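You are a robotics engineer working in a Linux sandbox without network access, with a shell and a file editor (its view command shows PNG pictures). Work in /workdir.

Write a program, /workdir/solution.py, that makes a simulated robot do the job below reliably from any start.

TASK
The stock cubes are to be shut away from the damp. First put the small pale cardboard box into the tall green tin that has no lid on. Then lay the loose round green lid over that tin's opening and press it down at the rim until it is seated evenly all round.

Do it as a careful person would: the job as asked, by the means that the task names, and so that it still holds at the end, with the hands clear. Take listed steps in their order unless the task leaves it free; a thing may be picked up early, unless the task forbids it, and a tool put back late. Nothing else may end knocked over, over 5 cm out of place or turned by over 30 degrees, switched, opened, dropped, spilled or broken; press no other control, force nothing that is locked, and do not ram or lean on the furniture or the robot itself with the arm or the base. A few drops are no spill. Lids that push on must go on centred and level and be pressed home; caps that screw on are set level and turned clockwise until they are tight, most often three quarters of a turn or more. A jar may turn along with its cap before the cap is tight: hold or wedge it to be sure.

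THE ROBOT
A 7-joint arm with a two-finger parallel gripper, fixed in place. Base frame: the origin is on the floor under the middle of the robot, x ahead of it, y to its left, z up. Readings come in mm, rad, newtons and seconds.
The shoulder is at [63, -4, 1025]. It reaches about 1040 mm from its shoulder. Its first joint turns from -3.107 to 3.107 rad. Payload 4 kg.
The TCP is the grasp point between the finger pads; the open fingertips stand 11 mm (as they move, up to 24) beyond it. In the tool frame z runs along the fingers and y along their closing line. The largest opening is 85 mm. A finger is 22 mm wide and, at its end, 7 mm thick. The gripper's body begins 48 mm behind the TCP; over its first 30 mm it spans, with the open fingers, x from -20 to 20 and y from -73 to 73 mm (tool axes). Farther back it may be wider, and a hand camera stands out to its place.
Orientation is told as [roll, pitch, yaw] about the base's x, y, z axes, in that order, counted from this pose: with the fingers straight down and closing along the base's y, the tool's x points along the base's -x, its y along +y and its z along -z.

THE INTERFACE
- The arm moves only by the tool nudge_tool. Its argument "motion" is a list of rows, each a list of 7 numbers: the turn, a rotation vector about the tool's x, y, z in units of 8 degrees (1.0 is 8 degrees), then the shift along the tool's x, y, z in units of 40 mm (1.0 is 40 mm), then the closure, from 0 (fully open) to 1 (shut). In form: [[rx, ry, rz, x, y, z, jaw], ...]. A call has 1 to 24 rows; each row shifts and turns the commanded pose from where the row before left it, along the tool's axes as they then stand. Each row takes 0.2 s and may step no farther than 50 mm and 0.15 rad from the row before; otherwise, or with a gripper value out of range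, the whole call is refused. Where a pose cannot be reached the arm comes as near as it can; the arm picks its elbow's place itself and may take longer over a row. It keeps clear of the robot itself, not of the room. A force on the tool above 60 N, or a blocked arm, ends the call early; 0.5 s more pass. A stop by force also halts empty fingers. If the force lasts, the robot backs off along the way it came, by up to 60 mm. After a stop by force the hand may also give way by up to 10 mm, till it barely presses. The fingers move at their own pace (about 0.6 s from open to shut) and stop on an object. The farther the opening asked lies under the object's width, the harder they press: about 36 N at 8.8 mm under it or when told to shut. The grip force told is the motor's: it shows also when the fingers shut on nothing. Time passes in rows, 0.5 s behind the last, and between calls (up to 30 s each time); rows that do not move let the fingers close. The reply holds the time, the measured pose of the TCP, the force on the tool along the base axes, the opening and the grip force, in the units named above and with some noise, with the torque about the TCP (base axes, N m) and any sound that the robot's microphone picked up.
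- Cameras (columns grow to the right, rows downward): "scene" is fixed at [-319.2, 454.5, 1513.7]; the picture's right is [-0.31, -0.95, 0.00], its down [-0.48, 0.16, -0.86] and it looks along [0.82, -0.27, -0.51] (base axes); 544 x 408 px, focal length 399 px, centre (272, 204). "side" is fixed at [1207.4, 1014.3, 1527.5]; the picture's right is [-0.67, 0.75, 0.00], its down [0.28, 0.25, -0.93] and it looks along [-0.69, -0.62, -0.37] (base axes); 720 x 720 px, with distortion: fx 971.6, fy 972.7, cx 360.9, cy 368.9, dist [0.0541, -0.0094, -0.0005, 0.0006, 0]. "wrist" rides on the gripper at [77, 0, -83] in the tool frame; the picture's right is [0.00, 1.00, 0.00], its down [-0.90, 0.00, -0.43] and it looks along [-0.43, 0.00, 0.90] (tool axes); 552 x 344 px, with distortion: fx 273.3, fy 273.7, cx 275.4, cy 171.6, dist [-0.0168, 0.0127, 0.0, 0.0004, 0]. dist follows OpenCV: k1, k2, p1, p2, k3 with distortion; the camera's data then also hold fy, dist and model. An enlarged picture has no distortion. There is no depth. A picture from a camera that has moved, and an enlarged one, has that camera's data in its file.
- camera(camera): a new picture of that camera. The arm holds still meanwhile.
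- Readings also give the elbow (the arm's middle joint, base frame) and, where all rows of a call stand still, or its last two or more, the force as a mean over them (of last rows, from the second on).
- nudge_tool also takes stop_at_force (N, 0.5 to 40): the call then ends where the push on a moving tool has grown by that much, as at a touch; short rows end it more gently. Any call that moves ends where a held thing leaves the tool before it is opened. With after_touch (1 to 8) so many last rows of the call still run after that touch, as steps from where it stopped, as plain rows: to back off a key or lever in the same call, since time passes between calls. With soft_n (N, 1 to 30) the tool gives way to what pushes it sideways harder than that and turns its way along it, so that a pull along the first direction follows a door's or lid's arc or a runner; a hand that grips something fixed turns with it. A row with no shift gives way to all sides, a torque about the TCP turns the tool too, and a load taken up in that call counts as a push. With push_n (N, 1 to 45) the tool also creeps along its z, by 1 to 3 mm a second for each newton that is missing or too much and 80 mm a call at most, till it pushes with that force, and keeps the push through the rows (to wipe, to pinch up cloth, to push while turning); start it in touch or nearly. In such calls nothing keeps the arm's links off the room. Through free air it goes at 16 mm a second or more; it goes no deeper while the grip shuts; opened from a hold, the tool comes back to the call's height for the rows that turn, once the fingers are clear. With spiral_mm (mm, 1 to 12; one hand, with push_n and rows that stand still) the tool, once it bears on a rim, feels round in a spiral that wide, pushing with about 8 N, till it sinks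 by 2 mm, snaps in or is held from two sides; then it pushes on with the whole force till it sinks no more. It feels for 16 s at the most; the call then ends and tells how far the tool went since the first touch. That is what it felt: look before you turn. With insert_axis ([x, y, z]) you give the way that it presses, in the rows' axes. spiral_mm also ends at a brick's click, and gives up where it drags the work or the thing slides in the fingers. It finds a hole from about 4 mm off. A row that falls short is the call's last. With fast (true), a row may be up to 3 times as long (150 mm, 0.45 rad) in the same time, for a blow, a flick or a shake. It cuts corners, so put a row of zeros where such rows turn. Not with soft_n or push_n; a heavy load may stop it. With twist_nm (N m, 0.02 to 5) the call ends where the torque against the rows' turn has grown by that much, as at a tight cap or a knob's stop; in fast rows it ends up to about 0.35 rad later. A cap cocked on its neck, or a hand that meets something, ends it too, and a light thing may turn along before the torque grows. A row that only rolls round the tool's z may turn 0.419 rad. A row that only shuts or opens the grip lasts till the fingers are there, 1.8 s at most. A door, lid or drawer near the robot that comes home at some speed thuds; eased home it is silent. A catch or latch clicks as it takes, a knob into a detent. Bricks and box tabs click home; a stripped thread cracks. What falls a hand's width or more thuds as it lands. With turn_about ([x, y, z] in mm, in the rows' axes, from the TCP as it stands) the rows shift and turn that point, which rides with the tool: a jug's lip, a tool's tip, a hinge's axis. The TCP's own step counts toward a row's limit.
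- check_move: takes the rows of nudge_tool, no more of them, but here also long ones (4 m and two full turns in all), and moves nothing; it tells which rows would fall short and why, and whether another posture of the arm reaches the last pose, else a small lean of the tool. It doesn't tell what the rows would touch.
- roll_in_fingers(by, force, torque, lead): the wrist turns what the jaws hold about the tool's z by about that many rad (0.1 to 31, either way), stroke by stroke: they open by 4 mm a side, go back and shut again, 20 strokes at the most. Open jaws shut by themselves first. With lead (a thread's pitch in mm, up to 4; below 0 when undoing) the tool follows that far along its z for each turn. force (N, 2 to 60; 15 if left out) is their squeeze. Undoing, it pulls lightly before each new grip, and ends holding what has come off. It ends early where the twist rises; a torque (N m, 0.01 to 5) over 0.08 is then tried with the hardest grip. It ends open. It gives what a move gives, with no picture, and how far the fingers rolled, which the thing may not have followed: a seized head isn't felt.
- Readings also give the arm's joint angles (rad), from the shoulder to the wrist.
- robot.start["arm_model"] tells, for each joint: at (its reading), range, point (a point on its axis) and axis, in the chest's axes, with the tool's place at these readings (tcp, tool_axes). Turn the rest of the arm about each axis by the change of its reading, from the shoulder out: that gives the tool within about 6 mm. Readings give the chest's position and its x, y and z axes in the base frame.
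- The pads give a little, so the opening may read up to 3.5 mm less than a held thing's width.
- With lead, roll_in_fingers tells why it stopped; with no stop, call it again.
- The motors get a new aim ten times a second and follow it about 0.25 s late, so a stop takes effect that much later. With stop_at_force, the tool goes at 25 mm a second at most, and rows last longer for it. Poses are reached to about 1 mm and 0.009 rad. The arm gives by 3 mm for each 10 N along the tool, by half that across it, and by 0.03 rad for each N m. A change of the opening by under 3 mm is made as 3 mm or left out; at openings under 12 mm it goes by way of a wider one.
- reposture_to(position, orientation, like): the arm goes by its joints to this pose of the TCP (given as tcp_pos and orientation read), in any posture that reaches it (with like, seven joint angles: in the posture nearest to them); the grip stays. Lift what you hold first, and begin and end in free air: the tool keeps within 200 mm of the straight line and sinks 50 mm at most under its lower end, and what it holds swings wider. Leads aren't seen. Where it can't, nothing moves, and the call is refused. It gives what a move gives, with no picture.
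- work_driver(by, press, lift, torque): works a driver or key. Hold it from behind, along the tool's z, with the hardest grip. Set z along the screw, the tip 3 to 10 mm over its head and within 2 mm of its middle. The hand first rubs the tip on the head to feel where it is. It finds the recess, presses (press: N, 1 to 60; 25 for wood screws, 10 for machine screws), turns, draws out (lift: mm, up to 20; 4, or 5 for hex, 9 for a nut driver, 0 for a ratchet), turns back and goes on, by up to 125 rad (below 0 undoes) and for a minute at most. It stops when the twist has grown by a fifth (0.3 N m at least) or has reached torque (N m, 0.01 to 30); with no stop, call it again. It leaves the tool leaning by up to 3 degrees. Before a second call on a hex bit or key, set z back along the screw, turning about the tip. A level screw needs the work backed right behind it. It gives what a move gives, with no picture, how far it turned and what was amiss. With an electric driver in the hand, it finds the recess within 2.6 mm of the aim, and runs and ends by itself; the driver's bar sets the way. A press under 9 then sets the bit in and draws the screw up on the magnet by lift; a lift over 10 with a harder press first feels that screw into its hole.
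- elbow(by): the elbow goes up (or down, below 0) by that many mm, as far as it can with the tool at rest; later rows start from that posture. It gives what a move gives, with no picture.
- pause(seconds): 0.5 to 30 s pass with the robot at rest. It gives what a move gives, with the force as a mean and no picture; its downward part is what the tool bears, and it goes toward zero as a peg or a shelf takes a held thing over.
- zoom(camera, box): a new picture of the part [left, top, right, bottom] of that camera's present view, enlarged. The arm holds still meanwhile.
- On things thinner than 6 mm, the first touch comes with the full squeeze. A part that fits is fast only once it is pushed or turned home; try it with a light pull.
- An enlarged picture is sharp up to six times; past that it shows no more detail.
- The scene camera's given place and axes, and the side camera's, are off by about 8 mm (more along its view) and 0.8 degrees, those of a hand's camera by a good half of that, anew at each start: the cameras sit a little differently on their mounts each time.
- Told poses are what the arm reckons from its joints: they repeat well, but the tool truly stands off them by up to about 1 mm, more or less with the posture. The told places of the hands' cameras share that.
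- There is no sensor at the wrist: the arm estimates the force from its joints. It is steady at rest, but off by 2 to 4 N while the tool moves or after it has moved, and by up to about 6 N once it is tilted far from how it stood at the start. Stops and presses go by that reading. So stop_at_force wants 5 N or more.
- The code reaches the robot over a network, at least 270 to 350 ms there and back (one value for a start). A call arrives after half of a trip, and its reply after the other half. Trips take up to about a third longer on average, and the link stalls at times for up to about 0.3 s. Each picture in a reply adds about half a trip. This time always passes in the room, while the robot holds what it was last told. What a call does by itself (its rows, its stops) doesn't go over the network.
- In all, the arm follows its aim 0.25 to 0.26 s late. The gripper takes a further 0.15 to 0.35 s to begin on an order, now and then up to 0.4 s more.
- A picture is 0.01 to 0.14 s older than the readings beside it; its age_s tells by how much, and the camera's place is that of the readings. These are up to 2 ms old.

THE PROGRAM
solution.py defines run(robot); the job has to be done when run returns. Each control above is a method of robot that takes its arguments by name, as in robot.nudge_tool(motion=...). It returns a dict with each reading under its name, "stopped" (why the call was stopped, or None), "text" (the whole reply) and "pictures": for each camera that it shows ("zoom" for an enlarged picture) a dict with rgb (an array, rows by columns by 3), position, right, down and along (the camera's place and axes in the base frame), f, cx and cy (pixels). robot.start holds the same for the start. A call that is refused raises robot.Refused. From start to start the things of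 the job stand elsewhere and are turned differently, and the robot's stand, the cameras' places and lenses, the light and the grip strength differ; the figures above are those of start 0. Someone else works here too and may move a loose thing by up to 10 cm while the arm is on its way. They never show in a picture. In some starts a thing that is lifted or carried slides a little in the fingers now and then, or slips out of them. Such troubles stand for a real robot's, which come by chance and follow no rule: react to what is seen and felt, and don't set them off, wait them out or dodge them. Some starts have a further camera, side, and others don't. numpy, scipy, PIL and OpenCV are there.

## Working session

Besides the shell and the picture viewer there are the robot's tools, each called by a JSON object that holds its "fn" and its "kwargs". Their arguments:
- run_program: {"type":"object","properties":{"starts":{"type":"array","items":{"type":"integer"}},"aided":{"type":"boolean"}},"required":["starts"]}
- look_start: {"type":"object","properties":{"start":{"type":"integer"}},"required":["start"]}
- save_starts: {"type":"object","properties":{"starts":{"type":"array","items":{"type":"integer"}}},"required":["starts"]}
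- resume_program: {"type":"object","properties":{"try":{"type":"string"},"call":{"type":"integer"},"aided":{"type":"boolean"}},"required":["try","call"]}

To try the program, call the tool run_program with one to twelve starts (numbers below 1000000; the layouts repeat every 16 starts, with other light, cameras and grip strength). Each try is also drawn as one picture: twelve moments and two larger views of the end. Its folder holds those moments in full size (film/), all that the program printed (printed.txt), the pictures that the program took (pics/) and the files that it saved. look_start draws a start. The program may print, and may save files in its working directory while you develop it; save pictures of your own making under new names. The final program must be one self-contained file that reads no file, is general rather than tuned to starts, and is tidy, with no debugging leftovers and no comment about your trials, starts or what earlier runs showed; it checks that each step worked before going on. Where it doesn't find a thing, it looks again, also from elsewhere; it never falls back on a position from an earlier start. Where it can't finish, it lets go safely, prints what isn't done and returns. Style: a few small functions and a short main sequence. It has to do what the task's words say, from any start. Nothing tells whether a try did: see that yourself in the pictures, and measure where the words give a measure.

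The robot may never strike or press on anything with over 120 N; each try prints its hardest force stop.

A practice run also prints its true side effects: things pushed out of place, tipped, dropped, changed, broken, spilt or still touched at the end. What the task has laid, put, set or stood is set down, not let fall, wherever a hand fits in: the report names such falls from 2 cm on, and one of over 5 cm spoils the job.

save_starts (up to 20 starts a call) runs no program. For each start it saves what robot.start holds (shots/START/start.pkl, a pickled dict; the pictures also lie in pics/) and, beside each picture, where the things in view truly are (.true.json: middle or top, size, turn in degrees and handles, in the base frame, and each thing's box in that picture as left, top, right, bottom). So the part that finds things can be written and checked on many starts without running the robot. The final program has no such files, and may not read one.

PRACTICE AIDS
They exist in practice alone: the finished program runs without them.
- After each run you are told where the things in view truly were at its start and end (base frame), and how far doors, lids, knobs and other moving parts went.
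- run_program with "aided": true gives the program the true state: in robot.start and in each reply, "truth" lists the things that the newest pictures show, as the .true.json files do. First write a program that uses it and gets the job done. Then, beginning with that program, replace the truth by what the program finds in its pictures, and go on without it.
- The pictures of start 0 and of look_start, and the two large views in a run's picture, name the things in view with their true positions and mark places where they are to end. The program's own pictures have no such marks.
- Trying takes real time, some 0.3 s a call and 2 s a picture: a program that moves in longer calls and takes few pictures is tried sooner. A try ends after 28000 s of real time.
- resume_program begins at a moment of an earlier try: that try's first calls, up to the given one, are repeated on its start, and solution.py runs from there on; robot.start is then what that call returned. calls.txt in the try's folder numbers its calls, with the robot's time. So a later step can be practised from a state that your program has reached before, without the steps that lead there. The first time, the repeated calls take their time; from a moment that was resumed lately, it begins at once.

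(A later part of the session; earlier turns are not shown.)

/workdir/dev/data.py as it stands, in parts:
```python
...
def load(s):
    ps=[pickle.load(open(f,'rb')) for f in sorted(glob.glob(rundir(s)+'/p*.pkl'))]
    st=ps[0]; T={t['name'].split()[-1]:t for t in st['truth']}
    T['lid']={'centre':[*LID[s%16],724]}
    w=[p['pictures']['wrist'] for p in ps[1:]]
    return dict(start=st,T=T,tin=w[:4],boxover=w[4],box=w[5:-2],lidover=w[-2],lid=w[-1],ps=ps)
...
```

```bash
cd /workdir; python3 dev/rep.py 086 81 84 | cut -c1-3500; grep -n -E "TROUBLE|heard|camera" runs/086_start81/log.txt | cut -c1-260 | head -60
```

```text
81: t0.47 (105/120) cal 0.93 b0.75 room32 b0.6 t0.32 (104/104) {thud@31} | inside 0.08131133 on 0.02(-8,9) l0.31 (84/120) room166 l0.36 (114/114) {thud@52} | TROUBLE the load slipped out of the fingers on 0.02(-9,6) l0.29 (120/120) room109 l0.29 (56/114) | TROUBLE the fingers did not come down astride the lid's rim on 0.01(-10,3) l0.29 (118/120) room109 l0.28 (47/114) | TROUBLE the fingers did not come down astride the lid's rim on 0.02(-10,3) l0.29 (119/120) room109 l0.28 (46/114) | TROUBLE the fingers did not come down astride the lid's rim on 0.02(4,-10) l0.29 (120/120) room109 l0.29 (53/114) | TROUBLE the fingers did not come down astride the lid's rim on 0.02(4,-10) l0.29 (118/120) room109 l0.27 (56/114) | TROUBLE the fingers did not close on the thing on 0.02(-9,2) l0.29 (120/120) room114 l0.3 (47/113) | TROUBLE the fingers did not come down astride the lid's rim on 0.03(-8,9) l0.29 (120/120) room113 l0.29 (54/115) | TROUBLE the fingers did not come down astride the lid's rim on 0.02(-9,6) l0.29 (118/120) room114 l0.29 (53/115) | TROUBLE the fingers did not come down astride the lid's rim on 0.02(-10,6) l0.29 (120/120) room113 l0.29 (54/115) |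 TROUBLE the fingers did not come down astride the lid's rim on 0.02(-9,6) l0.29 (120/120) room114 l0.28 (55/115) | TROUBLE the fingers did not close on the thing on 0.02(-10,6) l0.29 (118/120) room114 l0.31 (54/114) | TROUBLE the fingers did not come down astride the lid's rim on 0.02(-10,3) l0.29 (113/120) room114 l0.29 (54/115) | TROUBLE the fingers did not come down astride the lid's rim on 0.01(-10,6) l0.29 (120/120) room114 l0.29 (52/114) | TROUBLE the fingers did not close on the thing on 0.02(4,-10) l0.29 (120/120) room119 l0.28 (54/114) | TROUBLE the fingers did not come down astride the lid's rim on 0.02(81,-8) l0.29 (119/120) room119 l0.29 (57/114) | TROUBLE the fingers did not close on the thing on 0.02(-9,2) l0.29 (120/120) room121 l0.3 (55/113) | TROUBLE the fingers did not come down astride the lid's rim on 0.02(-10,3) l0.29 (119/120) room121 l0.3 (55/114) | TROUBLE the fingers did not close on the thing END [286 603 724] 180
84: t0.34 (120/120) cal 0.94 b0.6 room23 b0.74 t0.33 (106/107) {thud@31} | inside 0.074020274 on 0.01(-87,-30) l0.32 (70/120) room178 l0.37 (112/113) | TROUBLE the load slipped out of the fingers on 0.01(-9,6) l0.31 (67/120) room177 l0.37 (113/113) t0.11 (76/77) held 15.5 -0.4 -1.5 -0.9 -2.3 76 90 laid 7.7 on 0.30(-6,2) T[479 230 1069] room57 t0.09 (76/77) held 13.3 -4. -4.1 -1.3 -2. 65 76 laid 7.8 OUTLINE 0.25 [6. 0. 0.] on 0.30(-6,-3) T[483 232 1069] room57 t0.14 (81/81) held 12.5 -1. 1. -1.6 -2.7 61 75 laid 7.9 on 0.29(2,2) T[487 234 1070] plate -0.2 -0.1 -0.2 -0.3 e4.5 room57 t0.13 (73/73) held 39.6 -0.7 -2.6 0.3 -4.9 57 102 laid 9.9 on 0.29(0,0) T[487 232 1068] plate -0.1 -0.4 -0.2 -0.1 e1.4 F5 {snap@201} >-0.1 e-0.0 F3 >-0.1 e0.0 F2 >-0.0 e0.1 F0 >0.0 e-0.1 F2 >-0.2 END [487 233 1066] 0
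3:3 persist/survey/locate/look camera {'camera': 'wrist'}  [('box', [660.0, 154.0, 756.0], -156.0, 0), ('tin', [458.0, 307.0, 894.0], -17.0, 0)]
8:5 persist/survey/calibrate/look camera {'camera': 'wrist'}  [('box', [660.0, 154.0, 756.0], -156.0, 0), ('tin', [458.0, 307.0, 894.0], -17.0, 0)]
10:7 persist/survey/calibrate/look camera {'camera': 'wrist'}  [('box', [660.0, 154.0, 756.0], -156.0, 0), ('tin', [458.0, 307.0, 894.0], -17.0, 0)]
13:10 persist/survey/calibrate/look camera {'camera': 'wrist'}  [('box', [660.0, 154.0, 756.0], -156.0, 0), ('tin', [458.0, 307.0, 894.0], -17.0, 0)]
16:13 persist/survey/calibrate/look camera {'camera': 'wrist'}  [('box', [660.0, 154.0, 756.0], -156.0, 0), ('tin', [458.0, 307.0, 894.0], -17.0, 0)]
20:16 persist/stow_box/search/look camera {'camera': 'wrist'}  [('box', [660.0, 154.0, 756.0], -156.0, 0), ('tin', [458.0, 307.0, 894.0], -17.0, 0)]
25:19 persist/stow_box/take_box/close_in/look camera {'camera': 'wrist'}  [('box', [660.0, 154.0, 756.0], -156.0, 0), ('tin', [458.0, 307.0, 894.0], -17.0, 0)]
33:26 persist/stow_box/put_in/locate/look camera {'camera': 'wrist'}  [('box', [438.0, 304.0, 1207.0], 152.0, 5), ('tin', [458.0, 307.0, 894.0], -17.0, 0)]
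41:31 62.0 persist/stow_box/put_in/release/grip nudge {'motion': 5} [457.2, 305.7, 996.6] [0.0, 0.007, 2.653] F [0.3, -0.3, -0.8] gap 35.9 0.1 J [0.9, 0.5, 0.3, 1.4, -0.2, 1.3, -1.0]  ['heard: thud']
45:35 persist/stow_box/look_down/look camera {'camera': 'wrist'}  [('box', [472.0, 298.0, 760.0], 152.0, 0), ('tin', [458.0, 307.0, 894.0], -17.0, 0)]
50:39 persist/shut_tin/lid_on/look_down/look camera {'camera': 'wrist'}  [('box', [472.0, 298.0, 760.0], 152.0, 0), ('tin', [458.0, 307.0, 894.0], -17.0, 0)]
54:41 persist/shut_tin/search/look camera {'camera': 'wrist'}  [('box', [472.0, 298.0, 760.0], 152.0, 0), ('tin', [458.0, 307.0, 894.0], -17.0, 0)]
60:44 persist/shut_tin/take_lid/close_in/look camera {'camera': 'wrist'}  [('box', [472.0, 298.0, 760.0], 152.0, 0), ('tin', [458.0, 307.0, 894.0], -17.0, 0), ('lid', [219.0, 573.0, 724.0], 135.0, 0)]
70:52 107.8 persist/shut_tin/bring_over/move nudge {'motion': 13} [344.6, 488.7, 1222.8] [-0.129, 0.132, -2.677] F [-0.8, 2.1, 0.4] gap 0.0 26.1 J [1.0, 0.6, 0.0, 0.5, -0.1, 1.9, -0.6] stopped in row 8: the held thing left the tool; the commanded pose is  ['he
71:   # TROUBLE the load slipped out of the fingers
75:56 persist/shut_tin/lid_on/look_down/look camera {'camera': 'wrist'}  [('box', [473.0, 298.0, 760.0], 152.0, 0), ('tin', [458.0, 307.0, 894.0], -16.0, 0)]
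79:58 persist/shut_tin/search/look camera {'camera': 'wrist'}  [('box', [473.0, 298.0, 760.0], 152.0, 0), ('tin', [458.0, 307.0, 894.0], -16.0, 0)]
85:61 persist/shut_tin/take_lid/close_in/look camera {'camera': 'wrist'}  [('box', [473.0, 298.0, 760.0], 152.0, 0), ('tin', [458.0, 307.0, 894.0], -16.0, 0), ('lid', [304.0, 562.0, 724.0], -77.0, 180)]
91:   # TROUBLE the fingers did not come down astride the lid's rim
96:69 persist/shut_tin/lid_on/look_down/look camera {'camera': 'wrist'}  [('box', [473.0, 298.0, 760.0], 152.0, 0), ('tin', [458.0, 307.0, 894.0], -16.0, 0)]
100:71 persist/shut_tin/search/look camera {'camera': 'wrist'}  [('box', [473.0, 298.0, 760.0], 152.0, 0), ('tin', [458.0, 307.0, 894.0], -16.0, 0)]
106:74 persist/shut_tin/take_lid/close_in/look camera {'camera': 'wrist'}  [('box', [473.0, 298.0, 760.0], 152.0, 0), ('tin', [458.0, 307.0, 894.0], -16.0, 0), ('lid', [304.0, 562.0, 724.0], -77.0, 180)]
112:   # TROUBLE the fingers did not come down astride the lid's rim
117:82 persist/shut_tin/lid_on/look_down/look camera {'camera': 'wrist'}  [('box', [473.0, 298.0, 760.0], 152.0, 0), ('tin', [458.0, 307.0, 894.0], -16.0, 0)]
121:84 persist/shut_tin/search/look camera {'camera': 'wrist'}  [('box', [473.0, 298.0, 760.0], 152.0, 0), ('tin', [458.0, 307.0, 894.0], -16.0, 0)]
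127:87 persist/shut_tin/take_lid/close_in/look camera {'camera': 'wrist'}  
133:   # TROUBLE the fingers did not come down astride the lid's rim
138:95 persist/shut_tin/lid_on/look_down/look camera {'camera': 'wrist'}  [('box', [473.0, 298.0, 760.0], 152.0, 0), ('tin', [458.0, 307.0, 894.0], -16.0, 0)]
142:97 persist/shut_tin/search/look camera {'camera': 'wrist'}  [('box', [473.0, 298.0, 760.0], 152.0, 0), ('tin', [458.0, 307.0, 894.0], -16.0, 0)]
148:100 persist/shut_tin/take_lid/close_in/look camera {'camera': 'wrist'}  [('box', [473.0, 298.0, 760.0], 152.0, 0), ('tin', [458.0, 307.0, 894.0], -16.0, 0), ('lid', [304.0, 562.0, 724.0], -77.0, 180)]
154:   # TROUBLE the fingers did not come down astride the lid's rim
159:108 persist/shut_tin/lid_on/look_down/look camera {'camera': 'wrist'}  [('box', [473.0, 298.0, 760.0], 152.0, 0), ('tin', [458.0, 307.0, 894.0], -16.0, 0)]
163:110 persist/shut_tin/search/look camera {'camera': 'wrist'}  [('box', [473.0, 298.0, 760.0], 152.0, 0), ('tin', [458.0, 307.0, 894.0], -16.0, 0)]
169:113 persist/shut_tin/take_lid/close_in/look camera {'camera': 'wrist'}  [('box', [473.0, 298.0, 760.0], 152.0, 0), ('tin', [458.0, 307.0, 894.0], -16.0, 0), ('lid', [304.0, 562.0, 724.0], -77.0, 180)]
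176:   # TROUBLE the fingers did not close on the thing
183:124 persist/shut_tin/lid_on/look_down/look camera {'camera': 'wrist'}  [('box', [473.0, 298.0, 760.0], 152.0, 0), ('tin', [458.0, 307.0, 894.0], -16.0, 0)]
187:126 persist/shut_tin/search/look camera {'camera': 'wrist'}  [('box', [473.0, 298.0, 760.0], 152.0, 0), ('tin', [458.0, 307.0, 894.0], -16.0, 0)]
193:129 persist/shut_tin/take_lid/close_in/look camera {'camera': 'wrist'}  [('box', [473.0, 298.0, 760.0], 152.0, 0), ('tin', [458.0, 307.0, 894.0], -16.0, 0), ('lid', [301.0, 573.0, 724.0], -77.0, 180)]
199:   # TROUBLE the fingers did not come down astride the lid's rim
205:138 persist/shut_tin/lid_on/look_down/look camera {'camera': 'wrist'}  [('box', [473.0, 298.0, 760.0], 152.0, 0), ('tin', [458.0, 307.0, 894.0], -16.0, 0)]
209:140 persist/shut_tin/search/look camera {'camera': 'wrist'}  [('box', [473.0, 298.0, 760.0], 152.0, 0), ('tin', [458.0, 307.0, 894.0], -16.0, 0)]
215:143 persist/shut_tin/take_lid/close_in/look camera {'camera': 'wrist'}  [('box', [473.0, 298.0, 760.0], 152.0, 0), ('tin', [458.0, 307.0, 894.0], -16.0, 0), ('lid', [301.0, 573.0, 724.0], -77.0, 180)]
221:   # TROUBLE the fingers did not come down astride the lid's rim
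226:151 persist/shut_tin/lid_on/look_down/look camera {'camera': 'wrist'}  [('box', [473.0, 298.0, 760.0], 152.0, 0), ('tin', [458.0, 307.0, 894.0], -16.0, 0)]
230:153 persist/shut_tin/search/look camera {'camera': 'wrist'}  [('box', [473.0, 298.0, 760.0], 152.0, 0), ('tin', [458.0, 307.0, 894.0], -16.0, 0)]
236:156 persist/shut_tin/take_lid/close_in/look camera {'camera': 'wrist'}  [('box', [473.0, 298.0, 760.0], 152.0, 0), ('tin', [458.0, 307.0, 894.0], -16.0, 0), ('lid', [301.0, 573.0, 724.0], -77.0, 180)]
242:   # TROUBLE the fingers did not come down astride the lid's rim
247:164 persist/shut_tin/lid_on/look_down/look camera {'camera': 'wrist'}  [('box', [473.0, 298.0, 760.0], 152.0, 0), ('tin', [458.0, 307.0, 894.0], -16.0, 0)]
251:166 persist/shut_tin/search/look camera {'camera': 'wrist'}  [('box', [473.0, 298.0, 760.0], 152.0, 0), ('tin', [458.0, 307.0, 894.0], -16.0, 0)]
257:169 persist/shut_tin/take_lid/close_in/look camera {'camera': 'wrist'}  
263:   # TROUBLE the fingers did not come down astride the lid's rim
268:177 persist/shut_tin/lid_on/look_down/look camera {'camera': 'wrist'}  [('box', [473.0, 298.0, 760.0], 152.0, 0), ('tin', [458.0, 307.0, 894.0], -16.0, 0)]
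272:179 persist/shut_tin/search/look camera {'camera': 'wrist'}  [('box', [473.0, 298.0, 760.0], 152.0, 0), ('tin', [458.0, 307.0, 894.0], -16.0, 0)]
278:182 persist/shut_tin/take_lid/close_in/look camera {'camera': 'wrist'}  [('box', [473.0, 298.0, 760.0], 152.0, 0), ('tin', [458.0, 307.0, 894.0], -16.0, 0), ('lid', [301.0, 573.0, 724.0], -77.0, 180)]
285:   # TROUBLE the fingers did not close on the thing
291:192 persist/shut_tin/lid_on/look_down/look camera {'camera': 'wrist'}  [('box', [473.0, 298.0, 760.0], 152.0, 0), ('tin', [458.0, 307.0, 894.0], -16.0, 0)]
295:194 persist/shut_tin/search/look camera {'camera': 'wrist'}  [('box', [473.0, 298.0, 760.0], 152.0, 0), ('tin', [458.0, 307.0, 894.0], -16.0, 0)]
301:197 persist/shut_tin/take_lid/close_in/look camera {'camera': 'wrist'}  [('box', [473.0, 298.0, 760.0], 152.0, 0), ('tin', [458.0, 307.0, 894.0], -16.0, 0), ('lid', [299.0, 583.0, 724.0], -77.0, 180)]
307:   # TROUBLE the fingers did not come down astride the lid's rim
312:205 persist/shut_tin/lid_on/look_down/look camera {'camera': 'wrist'}  [('box', [473.0, 298.0, 760.0], 152.0, 0), ('tin', [458.0, 307.0, 894.0], -16.0, 0)]
```

View /workdir/runs/086_start81/film.png

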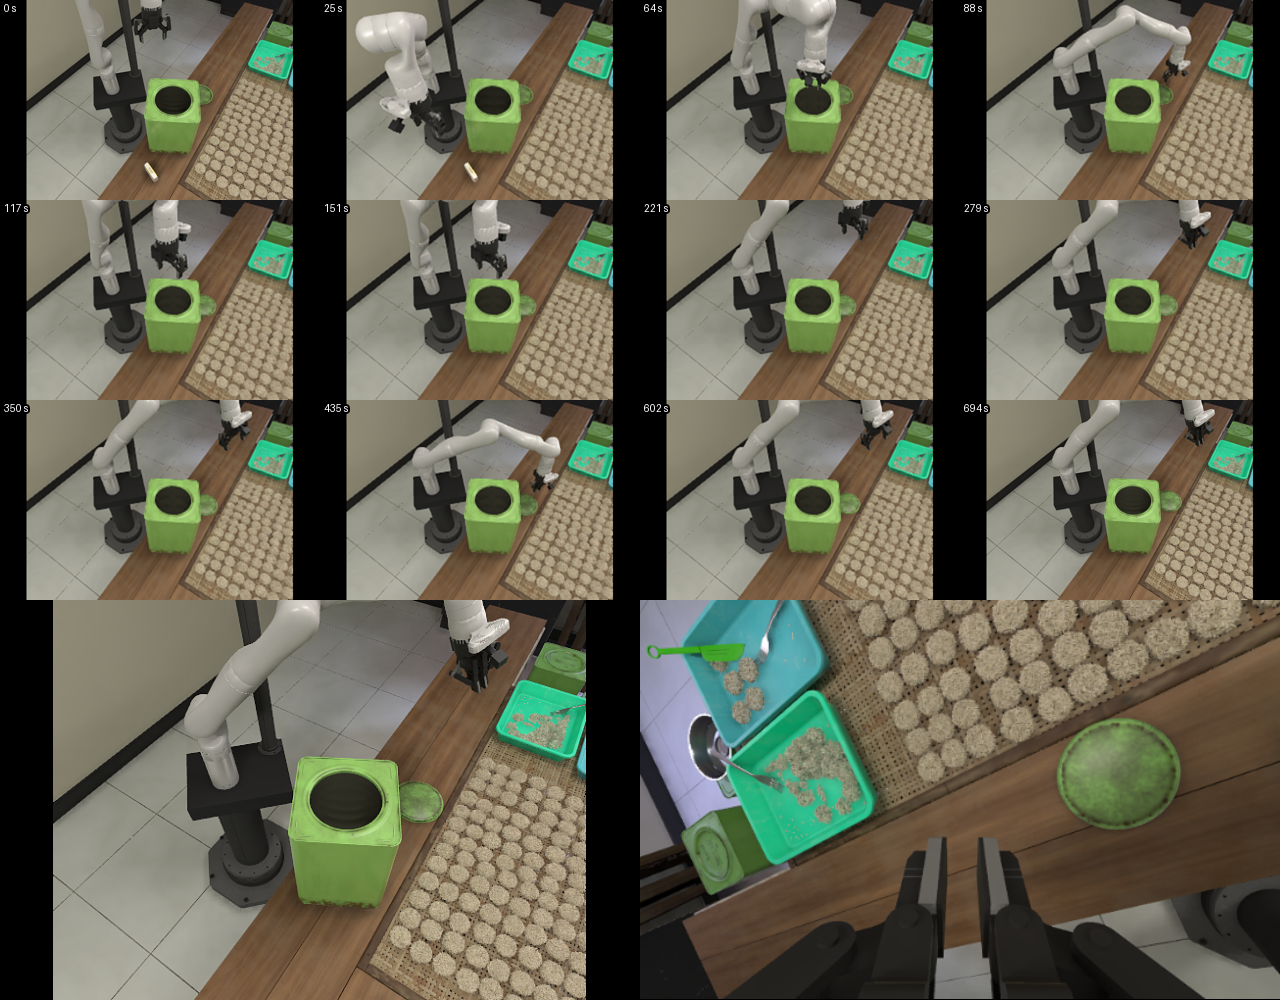

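```bash
cd /workdir; grep -n -E "camera|# (tin|held|laid|outline|cal)|TROUBLE|put_on" runs/086_start84/log.txt | sed -e 's/persist\/shut_tin\///' -e "s/('box'[^)]*), //" | cut -c1-215 | sed -n 14,75p
```

```text
35:   # tin fit [479.18 232.32] 106 107
36:   # outline 0.17 [0. 4. 0.]
45:35 persist/stow_box/look_down/look camera {'camera': 'wrist'}  [('tin', [480.0, 231.0, 894.0], -133.0, 0)]
50:39 lid_on/look_down/look camera {'camera': 'wrist'}  [('tin', [480.0, 231.0, 894.0], -133.0, 0)]
51:   # outline 0.23 [ 2. -2.  0.]
52:   # laid lid 0.01 0 [-87. -30.   0.]
54:41 search/look camera {'camera': 'wrist'}  [('tin', [480.0, 231.0, 894.0], -133.0, 0)]
60:44 take_lid/close_in/look camera {'camera': 'wrist'}  [('tin', [480.0, 231.0, 894.0], -133.0, 0), ('lid', [255.0, 467.0, 724.0], 135.0, 0)]
68:   # TROUBLE the load slipped out of the fingers
73:54 lid_on/look_down/look camera {'camera': 'wrist'}  [('tin', [480.0, 231.0, 894.0], -133.0, 0)]
74:   # outline 0.25 [ 2. -2.  0.]
75:   # laid lid 0.01 0 [-9.  6.  0.]
77:56 search/look camera {'camera': 'wrist'}  [('tin', [480.0, 231.0, 894.0], -133.0, 0)]
83:59 take_lid/close_in/look camera {'camera': 'wrist'}  [('tin', [480.0, 231.0, 894.0], -133.0, 0), ('lid', [253.0, 467.0, 724.0], 134.0, 0)]
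94:68 148.4 put_on/locate/aim/travel/move nudge {'motion': 15} [475.3, 219.7, 1227.4] [0.06, -0.002, -1.066] F [1.2, 0.5, -1.0] gap 7.1 22.1 J [0.4, 0.4, -0.2, 0.8, 0.1, 1.9, 1.5]  
95:69 put_on/locate/look camera {'camera': 'wrist'}  [('tin', [480.0, 231.0, 894.0], -133.0, 0), ('lid', [544.0, 258.0, 1189.0], -136.0, 12)]
96:   # tin 0.11 [ 474.18  232.32 1068.  ]
97:   # tin fit [479.73 232.36] 76 77
98:   # outline 0.05 [4. 0. 0.]
99:70 put_on/look camera {'camera': 'wrist'}  [('tin', [480.0, 231.0, 894.0], -133.0, 0), ('lid', [544.0, 258.0, 1189.0], -136.0, 12)]
100:   # held [15.5 -0.4 -1.5] [-0.9 -2.3] 76 90
101:71 151.9 put_on/move nudge {'motion': 6} [406.8, 189.0, 1126.7] [0.274, 0.005, -1.065] F [1.8, 0.5, -0.3] gap 6.8 21.8 J [0.2, 0.0, -0.2, 1.6, -0.0, 1.2, 1.6]  
102:72 152.9 put_on/move nudge {'motion': 1} [405.1, 188.3, 1103.4] [0.262, 0.01, -1.066] F [-1.7, -1.2, 0.7] gap 7.1 21.4 J [0.2, 0.0, -0.2, 1.7, -0.0, 1.2, 1.6]  
103:73 156.1 put_on/touch nudge {'motion': 14, 'stop_at_force': 6} [406.3, 188.8, 1093.4] [0.262, 0.009, -1.066] F [-0.7, -2.0, 1.0] gap 7.1 21.8 J [0.2, 0.0, -0.2, 1.7, -0.0, 1.1, 1.6] stopped in row 11: the force 
104:   # laid True [-0.51 -0.41  7.7 ]
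105:74 158.3 put_on/release/grip nudge {'motion': 5} [407.9, 190.1, 1094.6] [0.272, 0.003, -1.067] F [2.5, -0.4, 2.2] gap 18.9 0.0 J [0.3, 0.0, -0.2, 1.7, -0.0, 1.1, 1.6]  
106:75 159.4 put_on/move nudge {'motion': 1} [407.6, 190.0, 1123.1] [0.27, 0.005, -1.067] F [1.3, 0.8, -0.2] gap 18.9 0.1 J [0.3, 0.0, -0.2, 1.6, -0.0, 1.2, 1.6]  
110:79 lid_on/look_down/look camera {'camera': 'wrist'}  [('tin', [483.0, 233.0, 894.0], -132.0, 0), ('lid', [479.0, 230.0, 1069.0], -136.0, 3)]
111:   # outline 0.23 [ 4. -4.  0.]
112:   # laid lid 0.3 0 [-6.   1.5  0. ]
121:87 183.6 put_on/locate/aim/travel/move nudge {'motion': 10} [479.8, 215.8, 1227.9] [0.061, -0.003, -1.082] F [0.9, -0.1, -1.3] gap 7.1 21.8 J [0.3, 0.4, -0.3, 0.8, 0.1, 1.9, 1.5]  
122:88 put_on/locate/look camera {'camera': 'wrist'}  [('tin', [483.0, 234.0, 894.0], -132.0, 0), ('lid', [548.0, 256.0, 1192.0], -77.0, 11)]
123:   # tin 0.09 [ 473.73  233.36 1068.  ]
124:   # tin fit [482.05 235.04] 76 77
125:   # outline 0.06 [4. 0. 0.]
126:89 put_on/look camera {'camera': 'wrist'}  [('tin', [483.0, 234.0, 894.0], -132.0, 0), ('lid', [548.0, 257.0, 1192.0], -77.0, 11)]
127:   # held [13.3 -4.  -4.1] [-1.3 -2. ] 65 76
128:90 187.0 put_on/move nudge {'motion': 6} [413.2, 186.6, 1125.5] [0.236, 0.066, -1.054] F [0.3, -0.2, -0.2] gap 7.1 21.2 J [0.2, 0.0, -0.3, 1.6, -0.1, 1.3, 1.7]  
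129:91 188.0 put_on/move nudge {'motion': 1} [412.4, 186.9, 1104.5] [0.225, 0.073, -1.056] F [-1.8, -2.1, 1.8] gap 7.1 21.9 J [0.2, 0.1, -0.3, 1.6, -0.1, 1.2, 1.7]  
130:92 191.1 put_on/touch nudge {'motion': 14, 'stop_at_force': 6} [412.6, 186.7, 1093.8] [0.227, 0.071, -1.056] F [0.8, -0.8, 1.7] gap 7.1 22.0 J [0.2, 0.1, -0.3, 1.7, -0.1, 1.2, 1.7] stopped in row 11: the force o
131:   # laid True [-0.46 -0.67  7.84]
132:93 193.1 put_on/release/grip nudge {'motion': 5} [412.8, 188.2, 1095.3] [0.229, 0.072, -1.047] F [1.3, 0.7, 3.8] gap 18.9 0.1 J [0.2, 0.1, -0.3, 1.7, -0.1, 1.2, 1.7]  
133:94 194.2 put_on/move nudge {'motion': 1} [412.5, 187.0, 1123.4] [0.227, 0.072, -1.049] F [1.4, -0.9, -1.5] gap 18.9 0.1 J [0.2, 0.1, -0.3, 1.6, -0.1, 1.3, 1.7]  
137:98 lid_on/look_down/look camera {'camera': 'wrist'}  [('tin', [487.0, 234.0, 894.0], -131.0, 0), ('lid', [483.0, 232.0, 1069.0], -77.0, 3)]
138:   # outline 0.25 [6. 0. 0.]
139:   # laid lid 0.3 0 [-6. -3.  0.]
152:110 226.0 put_on/locate/aim/travel/move nudge {'motion': 4} [483.1, 220.3, 1227.9] [0.066, 0.004, -1.075] F [0.2, -0.7, -1.3] gap 7.1 21.8 J [0.3, 0.4, -0.3, 0.7, 0.1, 1.9, 1.5]  
153:111 put_on/locate/look camera {'camera': 'wrist'}  [('tin', [486.0, 232.0, 894.0], -132.0, 0), ('lid', [554.0, 255.0, 1195.0], -76.0, 9)]
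154:   # tin 0.14 [ 478.05  235.04 1068.  ]
155:   # tin fit [484.97 233.4 ] 81 81
156:   # outline 0.06 [0. 4. 0.]
157:112 put_on/look camera {'camera': 'wrist'}  [('tin', [486.0, 232.0, 894.0], -132.0, 0), ('lid', [554.0, 255.0, 1195.0], -76.0, 9)]
158:   # held [12.5 -1.   1. ] [-1.6 -2.7] 61 75
159:113 229.4 put_on/move nudge {'motion': 6} [412.1, 194.0, 1125.5] [0.222, 0.018, -1.067] F [0.1, -0.8, -0.4] gap 7.1 21.5 J [0.2, 0.1, -0.3, 1.6, 0.0, 1.3, 1.6]  
160:114 230.5 put_on/move nudge {'motion': 1} [411.8, 194.7, 1102.7] [0.22, 0.016, -1.065] F [0.5, -0.9, 0.2] gap 7.1 22.5 J [0.2, 0.1, -0.3, 1.6, 0.0, 1.2, 1.6]  
161:115 233.5 put_on/touch nudge {'motion': 13, 'stop_at_force': 6} [412.2, 195.7, 1093.2] [0.22, 0.016, -1.066] F [1.0, -0.5, 1.1] gap 7.1 21.7 J [0.2, 0.1, -0.3, 1.7, 0.0, 1.2, 1.6] stopped in row 11: the force on
162:   # laid True [0.54 1.34 7.89]
163:116 235.7 put_on/release/grip nudge {'motion': 5} [412.5, 195.7, 1094.4] [0.222, 0.016, -1.066] F [1.9, -0.3, 2.9] gap 18.9 0.1 J [0.2, 0.1, -0.3, 1.7, 0.0, 1.2, 1.6]  
164:117 236.8 put_on/move nudge {'motion': 1} [412.5, 194.7, 1123.1] [0.222, 0.016, -1.066] F [0.9, -0.2, -0.3] gap 18.9 0.1 J [0.2, 0.1, -0.3, 1.6, 0.0, 1.3, 1.6]  
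168:121 lid_on/look_down/look camera {'camera': 'wrist'}  [('tin', [486.0, 232.0, 894.0], -132.0, 0), ('lid', [487.0, 234.0, 1070.0], -76.0, 2)]
169:   # outline 0.26 [ 2. -2.  0.]
170:   # laid lid 0.29 0 [1.5 1.5 0. ]
```

{"fn": "run_program", "kwargs": {"starts": [87,88,89,90,91,92,93,94,95,96,97,98], "aided": true}}

```text
start 87: the program ran to its end; ended at 311 s after 139 calls; force stops 0; side effects: none; picture: runs/087_start87/film.png
truly, at the start (base frame, mm): stock cube box middle [683.0, 219.0, 756.0], turned -29.0 degrees; stained cracker tin middle [364.0, 371.0, 894.0], turned -146.0 degrees
truly, at the end (base frame, mm): stock cube box middle [361.0, 373.0, 760.0], turned -18.0 degrees; stained cracker tin middle [364.0, 371.0, 894.0], turned -146.0 degrees; stained tin lid middle [364.0, 372.0, 1066.0], turned -114.0 degrees
truly, parts that move: dial turns from 0 (shut) to 355 (open) degrees: 0 at the start, 0 to 0 on the way, 0 at the end
The box is in the tin, and the lid is seated all round.

start 88: the program ran to its end; ended at 292 s after 134 calls; force stops 0; side effects: none; picture: runs/087_start88/film.png
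truly, at the start (base frame, mm): stock cube box middle [687.0, 169.0, 756.0], turned -117.0 degrees; stained cracker tin middle [507.0, 330.0, 894.0], turned -22.0 degrees
truly, at the end (base frame, mm): stock cube box middle [486.0, 347.0, 760.0], turned 145.0 degrees; stained cracker tin middle [507.0, 330.0, 894.0], turned -22.0 degrees; stained tin lid middle [508.0, 331.0, 1066.0], turned -128.0 degrees
truly, parts that move: dial turns from 0 (shut) to 355 (open) degrees: 0 at the start, 0 to 0 on the way, 0 at the end
The box is in the tin, and the lid is seated all round.

start 89: the program ran to its end; ended at 312 s after 142 calls; force stops 0; side effects: none; picture: runs/087_start89/film.png
truly, at the start (base frame, mm): stock cube box middle [798.0, 116.0, 756.0], turned -28.0 degrees; stained cracker tin middle [566.0, 330.0, 895.0], turned -54.0 degrees
truly, at the end (base frame, mm): stock cube box middle [573.0, 330.0, 761.0], turned 139.0 degrees; stained cracker tin middle [566.0, 330.0, 895.0], turned -54.0 degrees; stained tin lid middle [564.0, 328.0, 1068.0], turned -132.0 degrees
truly, parts that move: dial turns from 0 (shut) to 355 (open) degrees: 0 at the start, 0 to 0 on the way, 0 at the end; kitchen scale tare button slides from 0 (shut) to 2 (open) mm: -0 at the start, -0 to -0 on the way, -0 at the end
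The box is in the tin, and the lid is seated all round.

start 90: the program ran to its end; ended at 414 s after 198 calls; force stops 0; side effects: none; picture: runs/087_start90/film.png
truly, at the start (base frame, mm): stock cube box middle [710.0, 215.0, 758.0], turned -75.0 degrees; stained cracker tin middle [432.0, 276.0, 894.0], turned 46.0 degrees
truly, at the end (base frame, mm): stock cube box middle [433.0, 281.0, 760.0], turned -29.0 degrees; stained cracker tin middle [435.0, 280.0, 894.0], turned 46.0 degrees; stained tin lid middle [435.0, 281.0, 1066.0], turned -10.0 degrees
truly, parts that move: dial turns from 0 (shut) to 355 (open) degrees: 0 at the start, 0 to 0 on the way, 0 at the end
The box is in the tin, and the lid is seated all round.

start 91: the program ran to its end; ended at 295 s after 133 calls; force stops 0; side effects: none; picture: runs/087_start91/film.png
truly, at the start (base frame, mm): stock cube box middle [716.0, 1.0, 756.0], turned -83.0 degrees; stained cracker tin middle [595.0, 293.0, 895.0], turned -60.0 degrees
truly, at the end (base frame, mm): stock cube box middle [629.0, 314.0, 738.0], turned -13.0 degrees; stained cracker tin middle [595.0, 293.0, 895.0], turned -60.0 degrees; stained tin lid middle [594.0, 292.0, 1068.0], turned -136.0 degrees
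truly, parts that move: dial turns from 0 (shut) to 355 (open) degrees: 0 at the start, 0 to 0 on the way, 0 at the end
The box is in the tin, and the lid is seated all round.

start 92: the program ran to its end; ended at 439 s after 206 calls; force stops 0; side effects: none; picture: runs/087_start92/film.png
truly, at the start (base frame, mm): stock cube box middle [631.0, 129.0, 756.0], turned 152.0 degrees; stained cracker tin middle [462.0, 310.0, 894.0], turned 86.0 degrees
truly, at the end (base frame, mm): stock cube box middle [511.0, 275.0, 736.0], turned 133.0 degrees; stained cracker tin middle [462.0, 311.0, 894.0], turned 86.0 degrees; stained tin lid middle [462.0, 311.0, 1066.0], turned -127.0 degrees
truly, parts that move: dial turns from 0 (shut) to 355 (open) degrees: 0 at the start, 0 to 0 on the way, 0 at the end
The box is in the tin, and the lid is seated all round.

start 93: the program ran to its end; ended at 280 s after 136 calls; force stops 0; side effects: none; picture: runs/087_start93/film.png
truly, at the start (base frame, mm): stock cube box middle [587.0, 24.0, 756.0], turned -62.0 degrees; stained cracker tin middle [507.0, 244.0, 894.0], turned -54.0 degrees
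truly, at the end (base frame, mm): stock cube box middle [504.0, 244.0, 760.0], turned -37.0 degrees; stained cracker tin middle [507.0, 244.0, 894.0], turned -54.0 degrees; stained tin lid middle [507.0, 244.0, 1066.0], turned -136.0 degrees
truly, parts that move: dial turns from 0 (shut) to 355 (open) degrees: 0 at the start, 0 to 0 on the way, 0 at the end
The box is in the tin, and the lid is seated all round.

start 94: the program ran to its end; ended at 431 s after 193 calls; force stops 1, the hardest at 60 N; side effects: none; picture: runs/087_start94/film.png
truly, at the start (base frame, mm): stock cube box middle [760.0, 213.0, 756.0], turned -159.0 degrees; stained cracker tin middle [418.0, 346.0, 894.0], turned 83.0 degrees
truly, at the end (base frame, mm): stock cube box middle [397.0, 356.0, 760.0], turned 156.0 degrees; stained cracker tin middle [419.0, 347.0, 894.0], turned 83.0 degrees; stained tin lid middle [419.0, 347.0, 1066.0], turned -121.0 degrees
truly, parts that move: dial turns from 0 (shut) to 355 (open) degrees: 0 at the start, 0 to 0 on the way, 0 at the end
The box is in the tin, and the lid is seated all round.

start 95: the program ran to its end; ended at 273 s after 130 calls; force stops 0; side effects: none; picture: runs/087_start95/film.png
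truly, at the start (base frame, mm): stock cube box middle [637.0, 173.0, 756.0], turned 145.0 degrees; stained cracker tin middle [465.0, 342.0, 894.0], turned -31.0 degrees
truly, at the end (base frame, mm): stock cube box middle [463.0, 345.0, 760.0], turned 152.0 degrees; stained cracker tin middle [465.0, 342.0, 894.0], turned -30.0 degrees; stained tin lid middle [465.0, 342.0, 1066.0], turned -125.0 degrees
truly, parts that move: dial turns from 0 (shut) to 355 (open) degrees: 0 at the start, 0 to 0 on the way, 0 at the end
The box is in the tin, and the lid is seated all round.

start 96: the program ran to its end; ended at 292 s after 140 calls; force stops 0; side effects: none; picture: runs/087_start96/film.png
truly, at the start (base frame, mm): stock cube box middle [550.0, 127.0, 756.0], turned -119.0 degrees; stained cracker tin middle [482.0, 329.0, 895.0], turned -65.0 degrees
truly, at the end (base frame, mm): stock cube box middle [453.0, 287.0, 737.0], turned -26.0 degrees; stained cracker tin middle [482.0, 329.0, 895.0], turned -65.0 degrees; stained tin lid middle [479.0, 329.0, 1068.0], turned -127.0 degrees
truly, parts that move: dial turns from 0 (shut) to 355 (open) degrees: 0 at the start, 0 to 0 on the way, 0 at the end
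The box is in the tin, and the lid is seated all round.

start 97: the program ran to its end; ended at 281 s after 133 calls; force stops 0; side effects: none; picture: runs/087_start97/film.png
truly, at the start (base frame, mm): stock cube box middle [660.0, 154.0, 756.0], turned -156.0 degrees; stained cracker tin middle [458.0, 307.0, 894.0], turned -17.0 degrees
truly, at the end (base frame, mm): stock cube box middle [457.0, 307.0, 760.0], turned 152.0 degrees; stained cracker tin middle [458.0, 307.0, 894.0], turned -16.0 degrees; stained tin lid middle [458.0, 307.0, 1066.0], turned -127.0 degrees
truly, parts that move: dial turns from 0 (shut) to 355 (open) degrees: 0 at the start, 0 to 0 on the way, 0 at the end
The box is in the tin, and the lid is seated all round.

start 98: the program ran to its end; ended at 349 s after 170 calls; force stops 0; side effects: none; picture: runs/087_start98/film.png
truly, at the start (base frame, mm): stock cube box middle [576.0, 213.0, 756.0], turned -34.0 degrees; stained cracker tin middle [453.0, 382.0, 894.0], turned 135.0 degrees
truly, at the end (base frame, mm): stock cube box middle [465.0, 377.0, 760.0], turned -21.0 degrees; stained cracker tin middle [452.0, 381.0, 894.0], turned 135.0 degrees; stained tin lid middle [453.0, 382.0, 1066.0], turned 179.0 degrees
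truly, parts that move: dial turns from 0 (shut) to 355 (open) degrees: 0 at the start, 0 to 0 on the way, 0 at the end
The box is in the tin, and the lid is seated all round.
```

```bash
cd /workdir; python3 dev/rep.py 087 | grep -E "TROUBLE|OUTLINE|held.*held" | cut -c1-1100
```

```text
90: t0.36 (102/120) cal 0.92 b0.67 room34 b0.55 t0.29 (100/100) {thud@33} | inside 0.10994899 on 0.01(66,51) l0.33 (72/120) room150 l0.38 (113/113) t0.08 (78/79) held 16.3 -0.3 0.1 -1.6 -1.6 56 73 laid 12.2 on 0.09(-9,-4) T[425 274 1068] room57 | TROUBLE the load slipped out of the fingers on 0.09(-26,3) T[412 279 1071] room57 | TROUBLE the load slipped out of the fingers OUTLINE 0.26 [6. 0. 0.] on 0.13(-39,15) T[398 292 1072] room57 t0.12 (78/81) held 16.2 -0.7 -0.6 -0.9 -3. 53 71 laid 10.4 on 0.19(-6,-3) T[429 276 1069] room57 t0.09 (73/76) held 11.5 0.1 -4.2 -0.9 -0.9 39 51 laid 6.2 on 0.18(2,0) T[434 280 1068] plate -0.0 -0.2 -0.1 -0.1 e0.9 F6 {snap@161} >0.0 e-0.2 F6 >-0.1 e-0.3 F5 >-0.2 e-0.2 F4 >-0.2 e-0.1 F3 >-0.1 END [435 281 1066] 0
92: t0.3 (100/100) cal 0.92 b0.57 room32 b0.63 | TROUBLE the load slipped out of the fingers b0.52 room43 b0.55 | TROUBLE the load slipped out of the fingers b0.52 room48 b0.52 t0.37 (107/107) {thud@58} | TROUBLE the load slipped out of the fingers b0.17 b0.18 b0.18 b0.18 b0.22 b0.19 b0.16 b0.2 b0.17 b0.15 b0.17 b0.14 | inside 0.05472961 on 0.03(-10,2) l0.32 (65/120) room134 l0.38 (102/114) | TROUBLE the load slipped out of the fingers on 0.03(98,108) l0.32 (77/120) room141 l0.38 (107/113) t0.15 (75/75) held 45.8 -0.1 0.2 -1.8 -1.4 39 75 laid 6.0 on 0.21(0,0) T[462 311 1068] plate -0.2 0.0 0.0 -0.4 e1.6 F4 {snap@170} >-0.1 e-0.2 F3 >-0.2 e-0.1 F5 >-0.1 e-0.1 F2 >-0.1 e0.3 F3 >0.3 END [462 311 1066] 0
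94: t0.45 (112/120) cal 0.94 b0.71 room39 b0.6 | TROUBLE the load slipped out of the fingers b0.7 room37 b0.56 | TROUBLE the load slipped out of the fingers b0.7 room39 b0.55 t0.34 (105/105) {thud@58} | inside 0.08298125 on 0.03(-10,6) l0.3 (64/120) room116 l0.37 (109/114) t0.17 (82/83) held 18.1 -0.1 2.5 -1.7 -2. 81 95 | TROUBLE the arm did not get where it was sent on 0.03(-9,6) l0.31 (60/120) room136 l0.37 (114/114) t0.16 (79/79) held 13.2 -0.3 0.2 -1.8 -0.5 61 77 laid 6.1 on 0.25(0,0) T[419 347 1068] plate -0.1 0.1 -0.1 -0.1 e1.8 F2 {snap@157} >-0.1 e-0.0 F1 >0.0 e-0.1 F0 >-0.2 e-0.1 F0 >-0.1 e0.1 F1 >0.2 END [419 347 1066] 0
98: t0.35 (98/120) cal 0.94 b0.64 room32 b0.62 t0.29 (104/104) {thud@31} | inside 0.070329584 on 0.03(-8,8) l0.31 (65/120) room111 l0.36 (98/111) | TROUBLE the load slipped out of the fingers on 0.02(-8,6) l0.22 (80/103) room176 l0.35 (95/111) t0.08 (75/75) held 43.1 -0.3 2.4 1.6 -2.2 42 97 laid 9.0 on 0.25(0,-6) T[453 377 1069] room57 t0.14 (74/74) held 12.9 -1.2 0.2 -0.6 -2.4 62 81 laid 8.6 on 0.24(0,0) T[453 381 1068] plate -0.3 0.1 0.3 -0.2 e1.1 F2 {snap@134} >0.2 e0.0 F2 >0.1 e-0.1 F3 >0.0 e0.1 F1 >0.2 e0.1 F1 >0.2 END [453 382 1066] 0
```

```bash
cd /workdir; grep -n -B9 -A16 "did not get" runs/087_start94/log.txt | sed -e 's/persist\/shut_tin\///' -e "s/('box'[^)]*), //" | cut -c1-330; grep -n -E "force on the tool|60" runs/087_start94/log.txt | grep stopped | grep -v stop_at | cut -c1-300
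```

```text
108-   # tin 0.17 [ 408.15  345.35 1068.  ]
109-   # tin fit [417.78 345.8 ] 82 83
110-   # outline 0.09 [2. 4. 0.]
111-82 put_on/look camera {'camera': 'wrist'}  [('tin', [418.0, 346.0, 894.0], 83.0, 0), ('lid', [474.0, 381.0, 1186.0], -120.0, 14)]
112-   # held [18.1 -0.1  2.5] [-1.7 -2. ] 81 95
113-83 180.3 put_on/move nudge {'motion': 5} [355.4, 289.5, 1126.9] [0.316, 0.003, -0.797] F [1.2, 1.0, 1.8] gap 6.9 25.7 J [0.5, 0.0, -0.3, 1.6, 0.0, 1.2, 1.6]  
114-84 181.4 put_on/move nudge {'motion': 1} [354.3, 289.6, 1109.7] [0.327, 0.0, -0.803] F [1.1, 0.5, 12.2] gap 7.2 26.1 J [0.5, 0.0, -0.3, 1.7, 0.0, 1.1, 1.6]  
115-85 182.4 put_on/move nudge {'motion': 1} [354.2, 289.6, 1108.5] [0.328, 0.0, -0.806] F [-1.8, -2.7, 19.6] gap 7.2 25.2 J [0.5, 0.0, -0.3, 1.7, 0.0, 1.1, 1.6]  
116-86 183.4 put_on/move nudge {'motion': 1} [353.1, 289.3, 1095.7] [0.304, 0.005, -0.8] F [-1.2, -0.6, 6.2] gap 7.2 25.5 J [0.5, 0.0, -0.3, 1.7, 0.0, 1.1, 1.6]  
117:   # TROUBLE the arm did not get where it was sent
118-87 185.7 persist/let_go/move nudge {'motion': 7} [355.7, 291.3, 1265.9] [0.297, 0.007, -0.796] F [1.6, 2.0, 0.3] gap 6.9 25.4 J [0.5, 0.1, -0.3, 1.1, 0.0, 1.7, 1.5]  
119-88 190.9 persist/let_go/move nudge {'motion': 18} [206.8, 595.8, 1268.5] [-0.33, 0.271, -2.737] F [4.4, 2.1, -0.2] gap 6.9 25.5 J [1.3, 0.6, -0.1, 0.5, 0.1, 1.7, -0.9]  
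120-89 194.6 persist/let_go/move nudge {'motion': 14} [205.2, 597.0, 936.7] [-0.005, 0.002, -2.695] F [3.2, 0.5, 1.8] gap 6.9 26.2 J [1.3, 0.8, -0.1, 1.0, 0.1, 1.4, -0.9]  
121-90 196.6 persist/let_go/move nudge {'motion': 6} [159.7, 696.0, 871.0] [-0.007, 0.002, -2.688] F [3.9, 2.0, 2.3] gap 6.9 25.9 J [1.4, 1.2, -0.1, 0.4, 0.1, 1.5, -1.0]  
122-91 203.0 persist/let_go/touch nudge {'motion': 24, 'stop_at_force': 6} [159.1, 697.6, 776.4] [-0.003, 0.002, -2.688] F [2.1, 3.5, 2.9] gap 6.9 25.8 J [1.4, 1.2, -0.1, 0.6, 0.1, 1.3, -1.0]  
123-92 205.2 persist/let_go/touch nudge {'motion': 7, 'stop_at_force': 6} [158.4, 697.6, 747.5] [0.0, 0.002, -2.69] F [1.9, 1.0, 3.6] gap 7.2 25.7 J [1.4, 1.3, -0.1, 0.6, 0.1, 1.3, -1.0]  
124-93 207.4 persist/let_go/release/grip nudge {'motion': 5} [158.4, 697.5, 747.9] [-0.009, 0.007, -2.69] F [1.7, 0.7, 2.0] gap 19.5 0.1 J [1.4, 1.3, -0.1, 0.6, 0.1, 1.3, -1.0]  
125-94 210.7 persist/let_go/rise/move nudge {'motion': 11} [161.1, 698.6, 1168.0] [-0.353, 0.227, -2.73] F [3.0, 2.2, 1.0] gap 19.2 0.0 J [1.4, 0.8, -0.1, 0.4, 0.1, 1.6, -1.0]  
126-95 213.6 lid_on/look_down/grip nudge {'motion': 5} [161.3, 698.2, 1168.4] [-0.353, 0.227, -2.73] F [2.6, 2.7, 0.3] gap 85.2 0.1 J [1.4, 0.8, -0.1, 0.4, 0.1, 1.6, -1.0]  
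127-96 218.0 lid_on/look_down/aim/travel/move nudge {'motion': 18} [411.0, 329.6, 1235.4] [0.105, 0.007, -0.798] F [3.4, 1.7, 1.1] gap 85.2 0.0 J [0.6, 0.4, -0.4, 0.7, 0.2, 1.9, 1.5]  
128-97 lid_on/look_down/look camera {'camera': 'wrist'}  [('tin', [419.0, 346.0, 894.0], 83.0, 0)]
129-   # outline 0.32 [0. 2. 0.]
130-   # laid lid 0.03 0 [-9.  6.  0.]
131-98 222.1 search/aim/travel/move nudge {'motion': 12} [190.8, 554.4, 1218.1] [0.141, 0.103, -0.969] F [1.2, 1.9, -0.3] gap 85.2 0.1 J [1.3, 0.6, -0.3, 0.4, 0.3, 1.9, 0.8]  
132-99 search/look camera {'camera': 'wrist'}  [('tin', [419.0, 346.0, 894.0], 83.0, 0)]
133-   # lid 0.31 [188.62 624.54 727.5 ]
202:155 345.8 persist/shut_tin/seat_lid/press/push nudge {'motion': 8, 'push_n': 45, 'insert_axis': [-0.003999989333341864, -0.01199961600450557, 0.9999200014506546]} [476.7, 346.9, 1087.3] [0.021, 0.009, -1.568] F [1.2, 2.0, 2.8] gap 0.0 20.1 J [0.7, 0.6, 0.0, 1.0, 0.0, 1.6, 0.9] stopped in row 3: 
```

```bash
cd /workdir; rm -rf src_old5; cp -r src src_old5
cat src/*.py | grep -v -E '^\s+note\(' > final.py
python3 - <<'E'
import ast,re,glob,pickle,numpy as np
s=open('final.py').read()
t=ast.parse(s)
names=[n.id for n in ast.walk(t) if isinstance(n,ast.Name) and isinstance(n.ctx,ast.Load)]+[n.attr for n in ast.walk(t) if isinstance(n,ast.Attribute)]
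for n in t.body:
    if isinstance(n,ast.Assign):
        for m in ast.walk(n.targets[0]):
            if isinstance(m,ast.Name) and m.id not in names: print('unused const',m.id)
for f in ast.walk(t):
    if isinstance(f,(ast.FunctionDef,ast.ClassDef)) and f.name not in names: print('unused def',f.name)
    if isinstance(f,ast.FunctionDef):
        st={m.id for m in ast.walk(f) if isinstance(m,ast.Name) and isinstance(m.ctx,ast.Store)}|{a.arg for a in f.args.args}
        ld={m.id for m in ast.walk(f) if isinstance(m,ast.Name) and isinstance(m.ctx,ast.Load)}
        if st-ld-{'_'}: print(f.name,st-ld-{'_'})
for i,l in enumerate(s.split('\n'),1):
    if len(l)>120: print(i,len(l),l)
print(len(s.split('\n')))
for p in sorted(glob.glob('shots/*/start.pkl'))[:20]:
    d=pickle.load(open(p,'rb')); print(p,d['chest position'],np.round(d['arm_model']['joints'][1]['point'] if 'joints' in d['arm_model'] else 0),list(d['pictures']))
E
python3 -m pyflakes final.py 2>&1 | head
```

```text
spot_outline {'score'}
spot_lid {'misses'}
unused def run
unused def __init__
248 126         self.call("nudge_tool", motion=[[0, 0, 0, 0, 0, 0, self.jaw]] * 8, push_n=force, insert_axis=(-self.axes[2]).tolist())
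438 121     score, box = max((match(size, np.radians(np.arange(0, 180, 12)), at_height(near, level + size[2]), reach, 4, [7, 20])
546 121     guesses = [guess_tin(picture, at_height(SHOULDER, TIN_TOP), 800) for picture in arm.robot.start["pictures"].values()]
842
shots/0/start.pkl [0.1, 0.0, 1024.7] 0 ['scene', 'wrist', 'side']
shots/1/start.pkl [-0.2, 0.0, 1024.8] 0 ['scene', 'wrist', 'side']
shots/10/start.pkl [-0.1, 0.1, 1024.9] 0 ['scene', 'wrist', 'side']
shots/11/start.pkl [-0.0, 0.1, 1024.9] 0 ['scene', 'wrist', 'side']
shots/12/start.pkl [0.2, -0.1, 1024.8] 0 ['scene', 'wrist', 'side']
shots/13/start.pkl [-0.2, 0.0, 1024.9] 0 ['scene', 'wrist', 'side']
shots/14/start.pkl [0.1, 0.1, 1024.8] 0 ['scene', 'wrist', 'side']
shots/15/start.pkl [0.0, 0.0, 1025.0] 0 ['scene', 'wrist', 'side']
shots/2/start.pkl [-0.1, 0.1, 1024.9] 0 ['scene', 'wrist', 'side']
shots/3/start.pkl [0.1, -0.1, 1025.0] 0 ['scene', 'wrist', 'side']
shots/4/start.pkl [0.2, 0.1, 1024.8] 0 ['scene', 'wrist', 'side']
shots/5/start.pkl [0.1, 0.0, 1024.9] 0 ['scene', 'wrist', 'side']
shots/6/start.pkl [-0.1, 0.0, 1024.7] 0 ['scene', 'wrist', 'side']
shots/7/start.pkl [0.1, -0.0, 1024.7] 0 ['scene', 'wrist', 'side']
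shots/8/start.pkl [-0.0, 0.1, 1024.8] 0 ['scene', 'wrist', 'side']
shots/9/start.pkl [0.1, 0.1, 1024.9] 0 ['scene', 'wrist', 'side']
python3.13: No module named pyflakes
```

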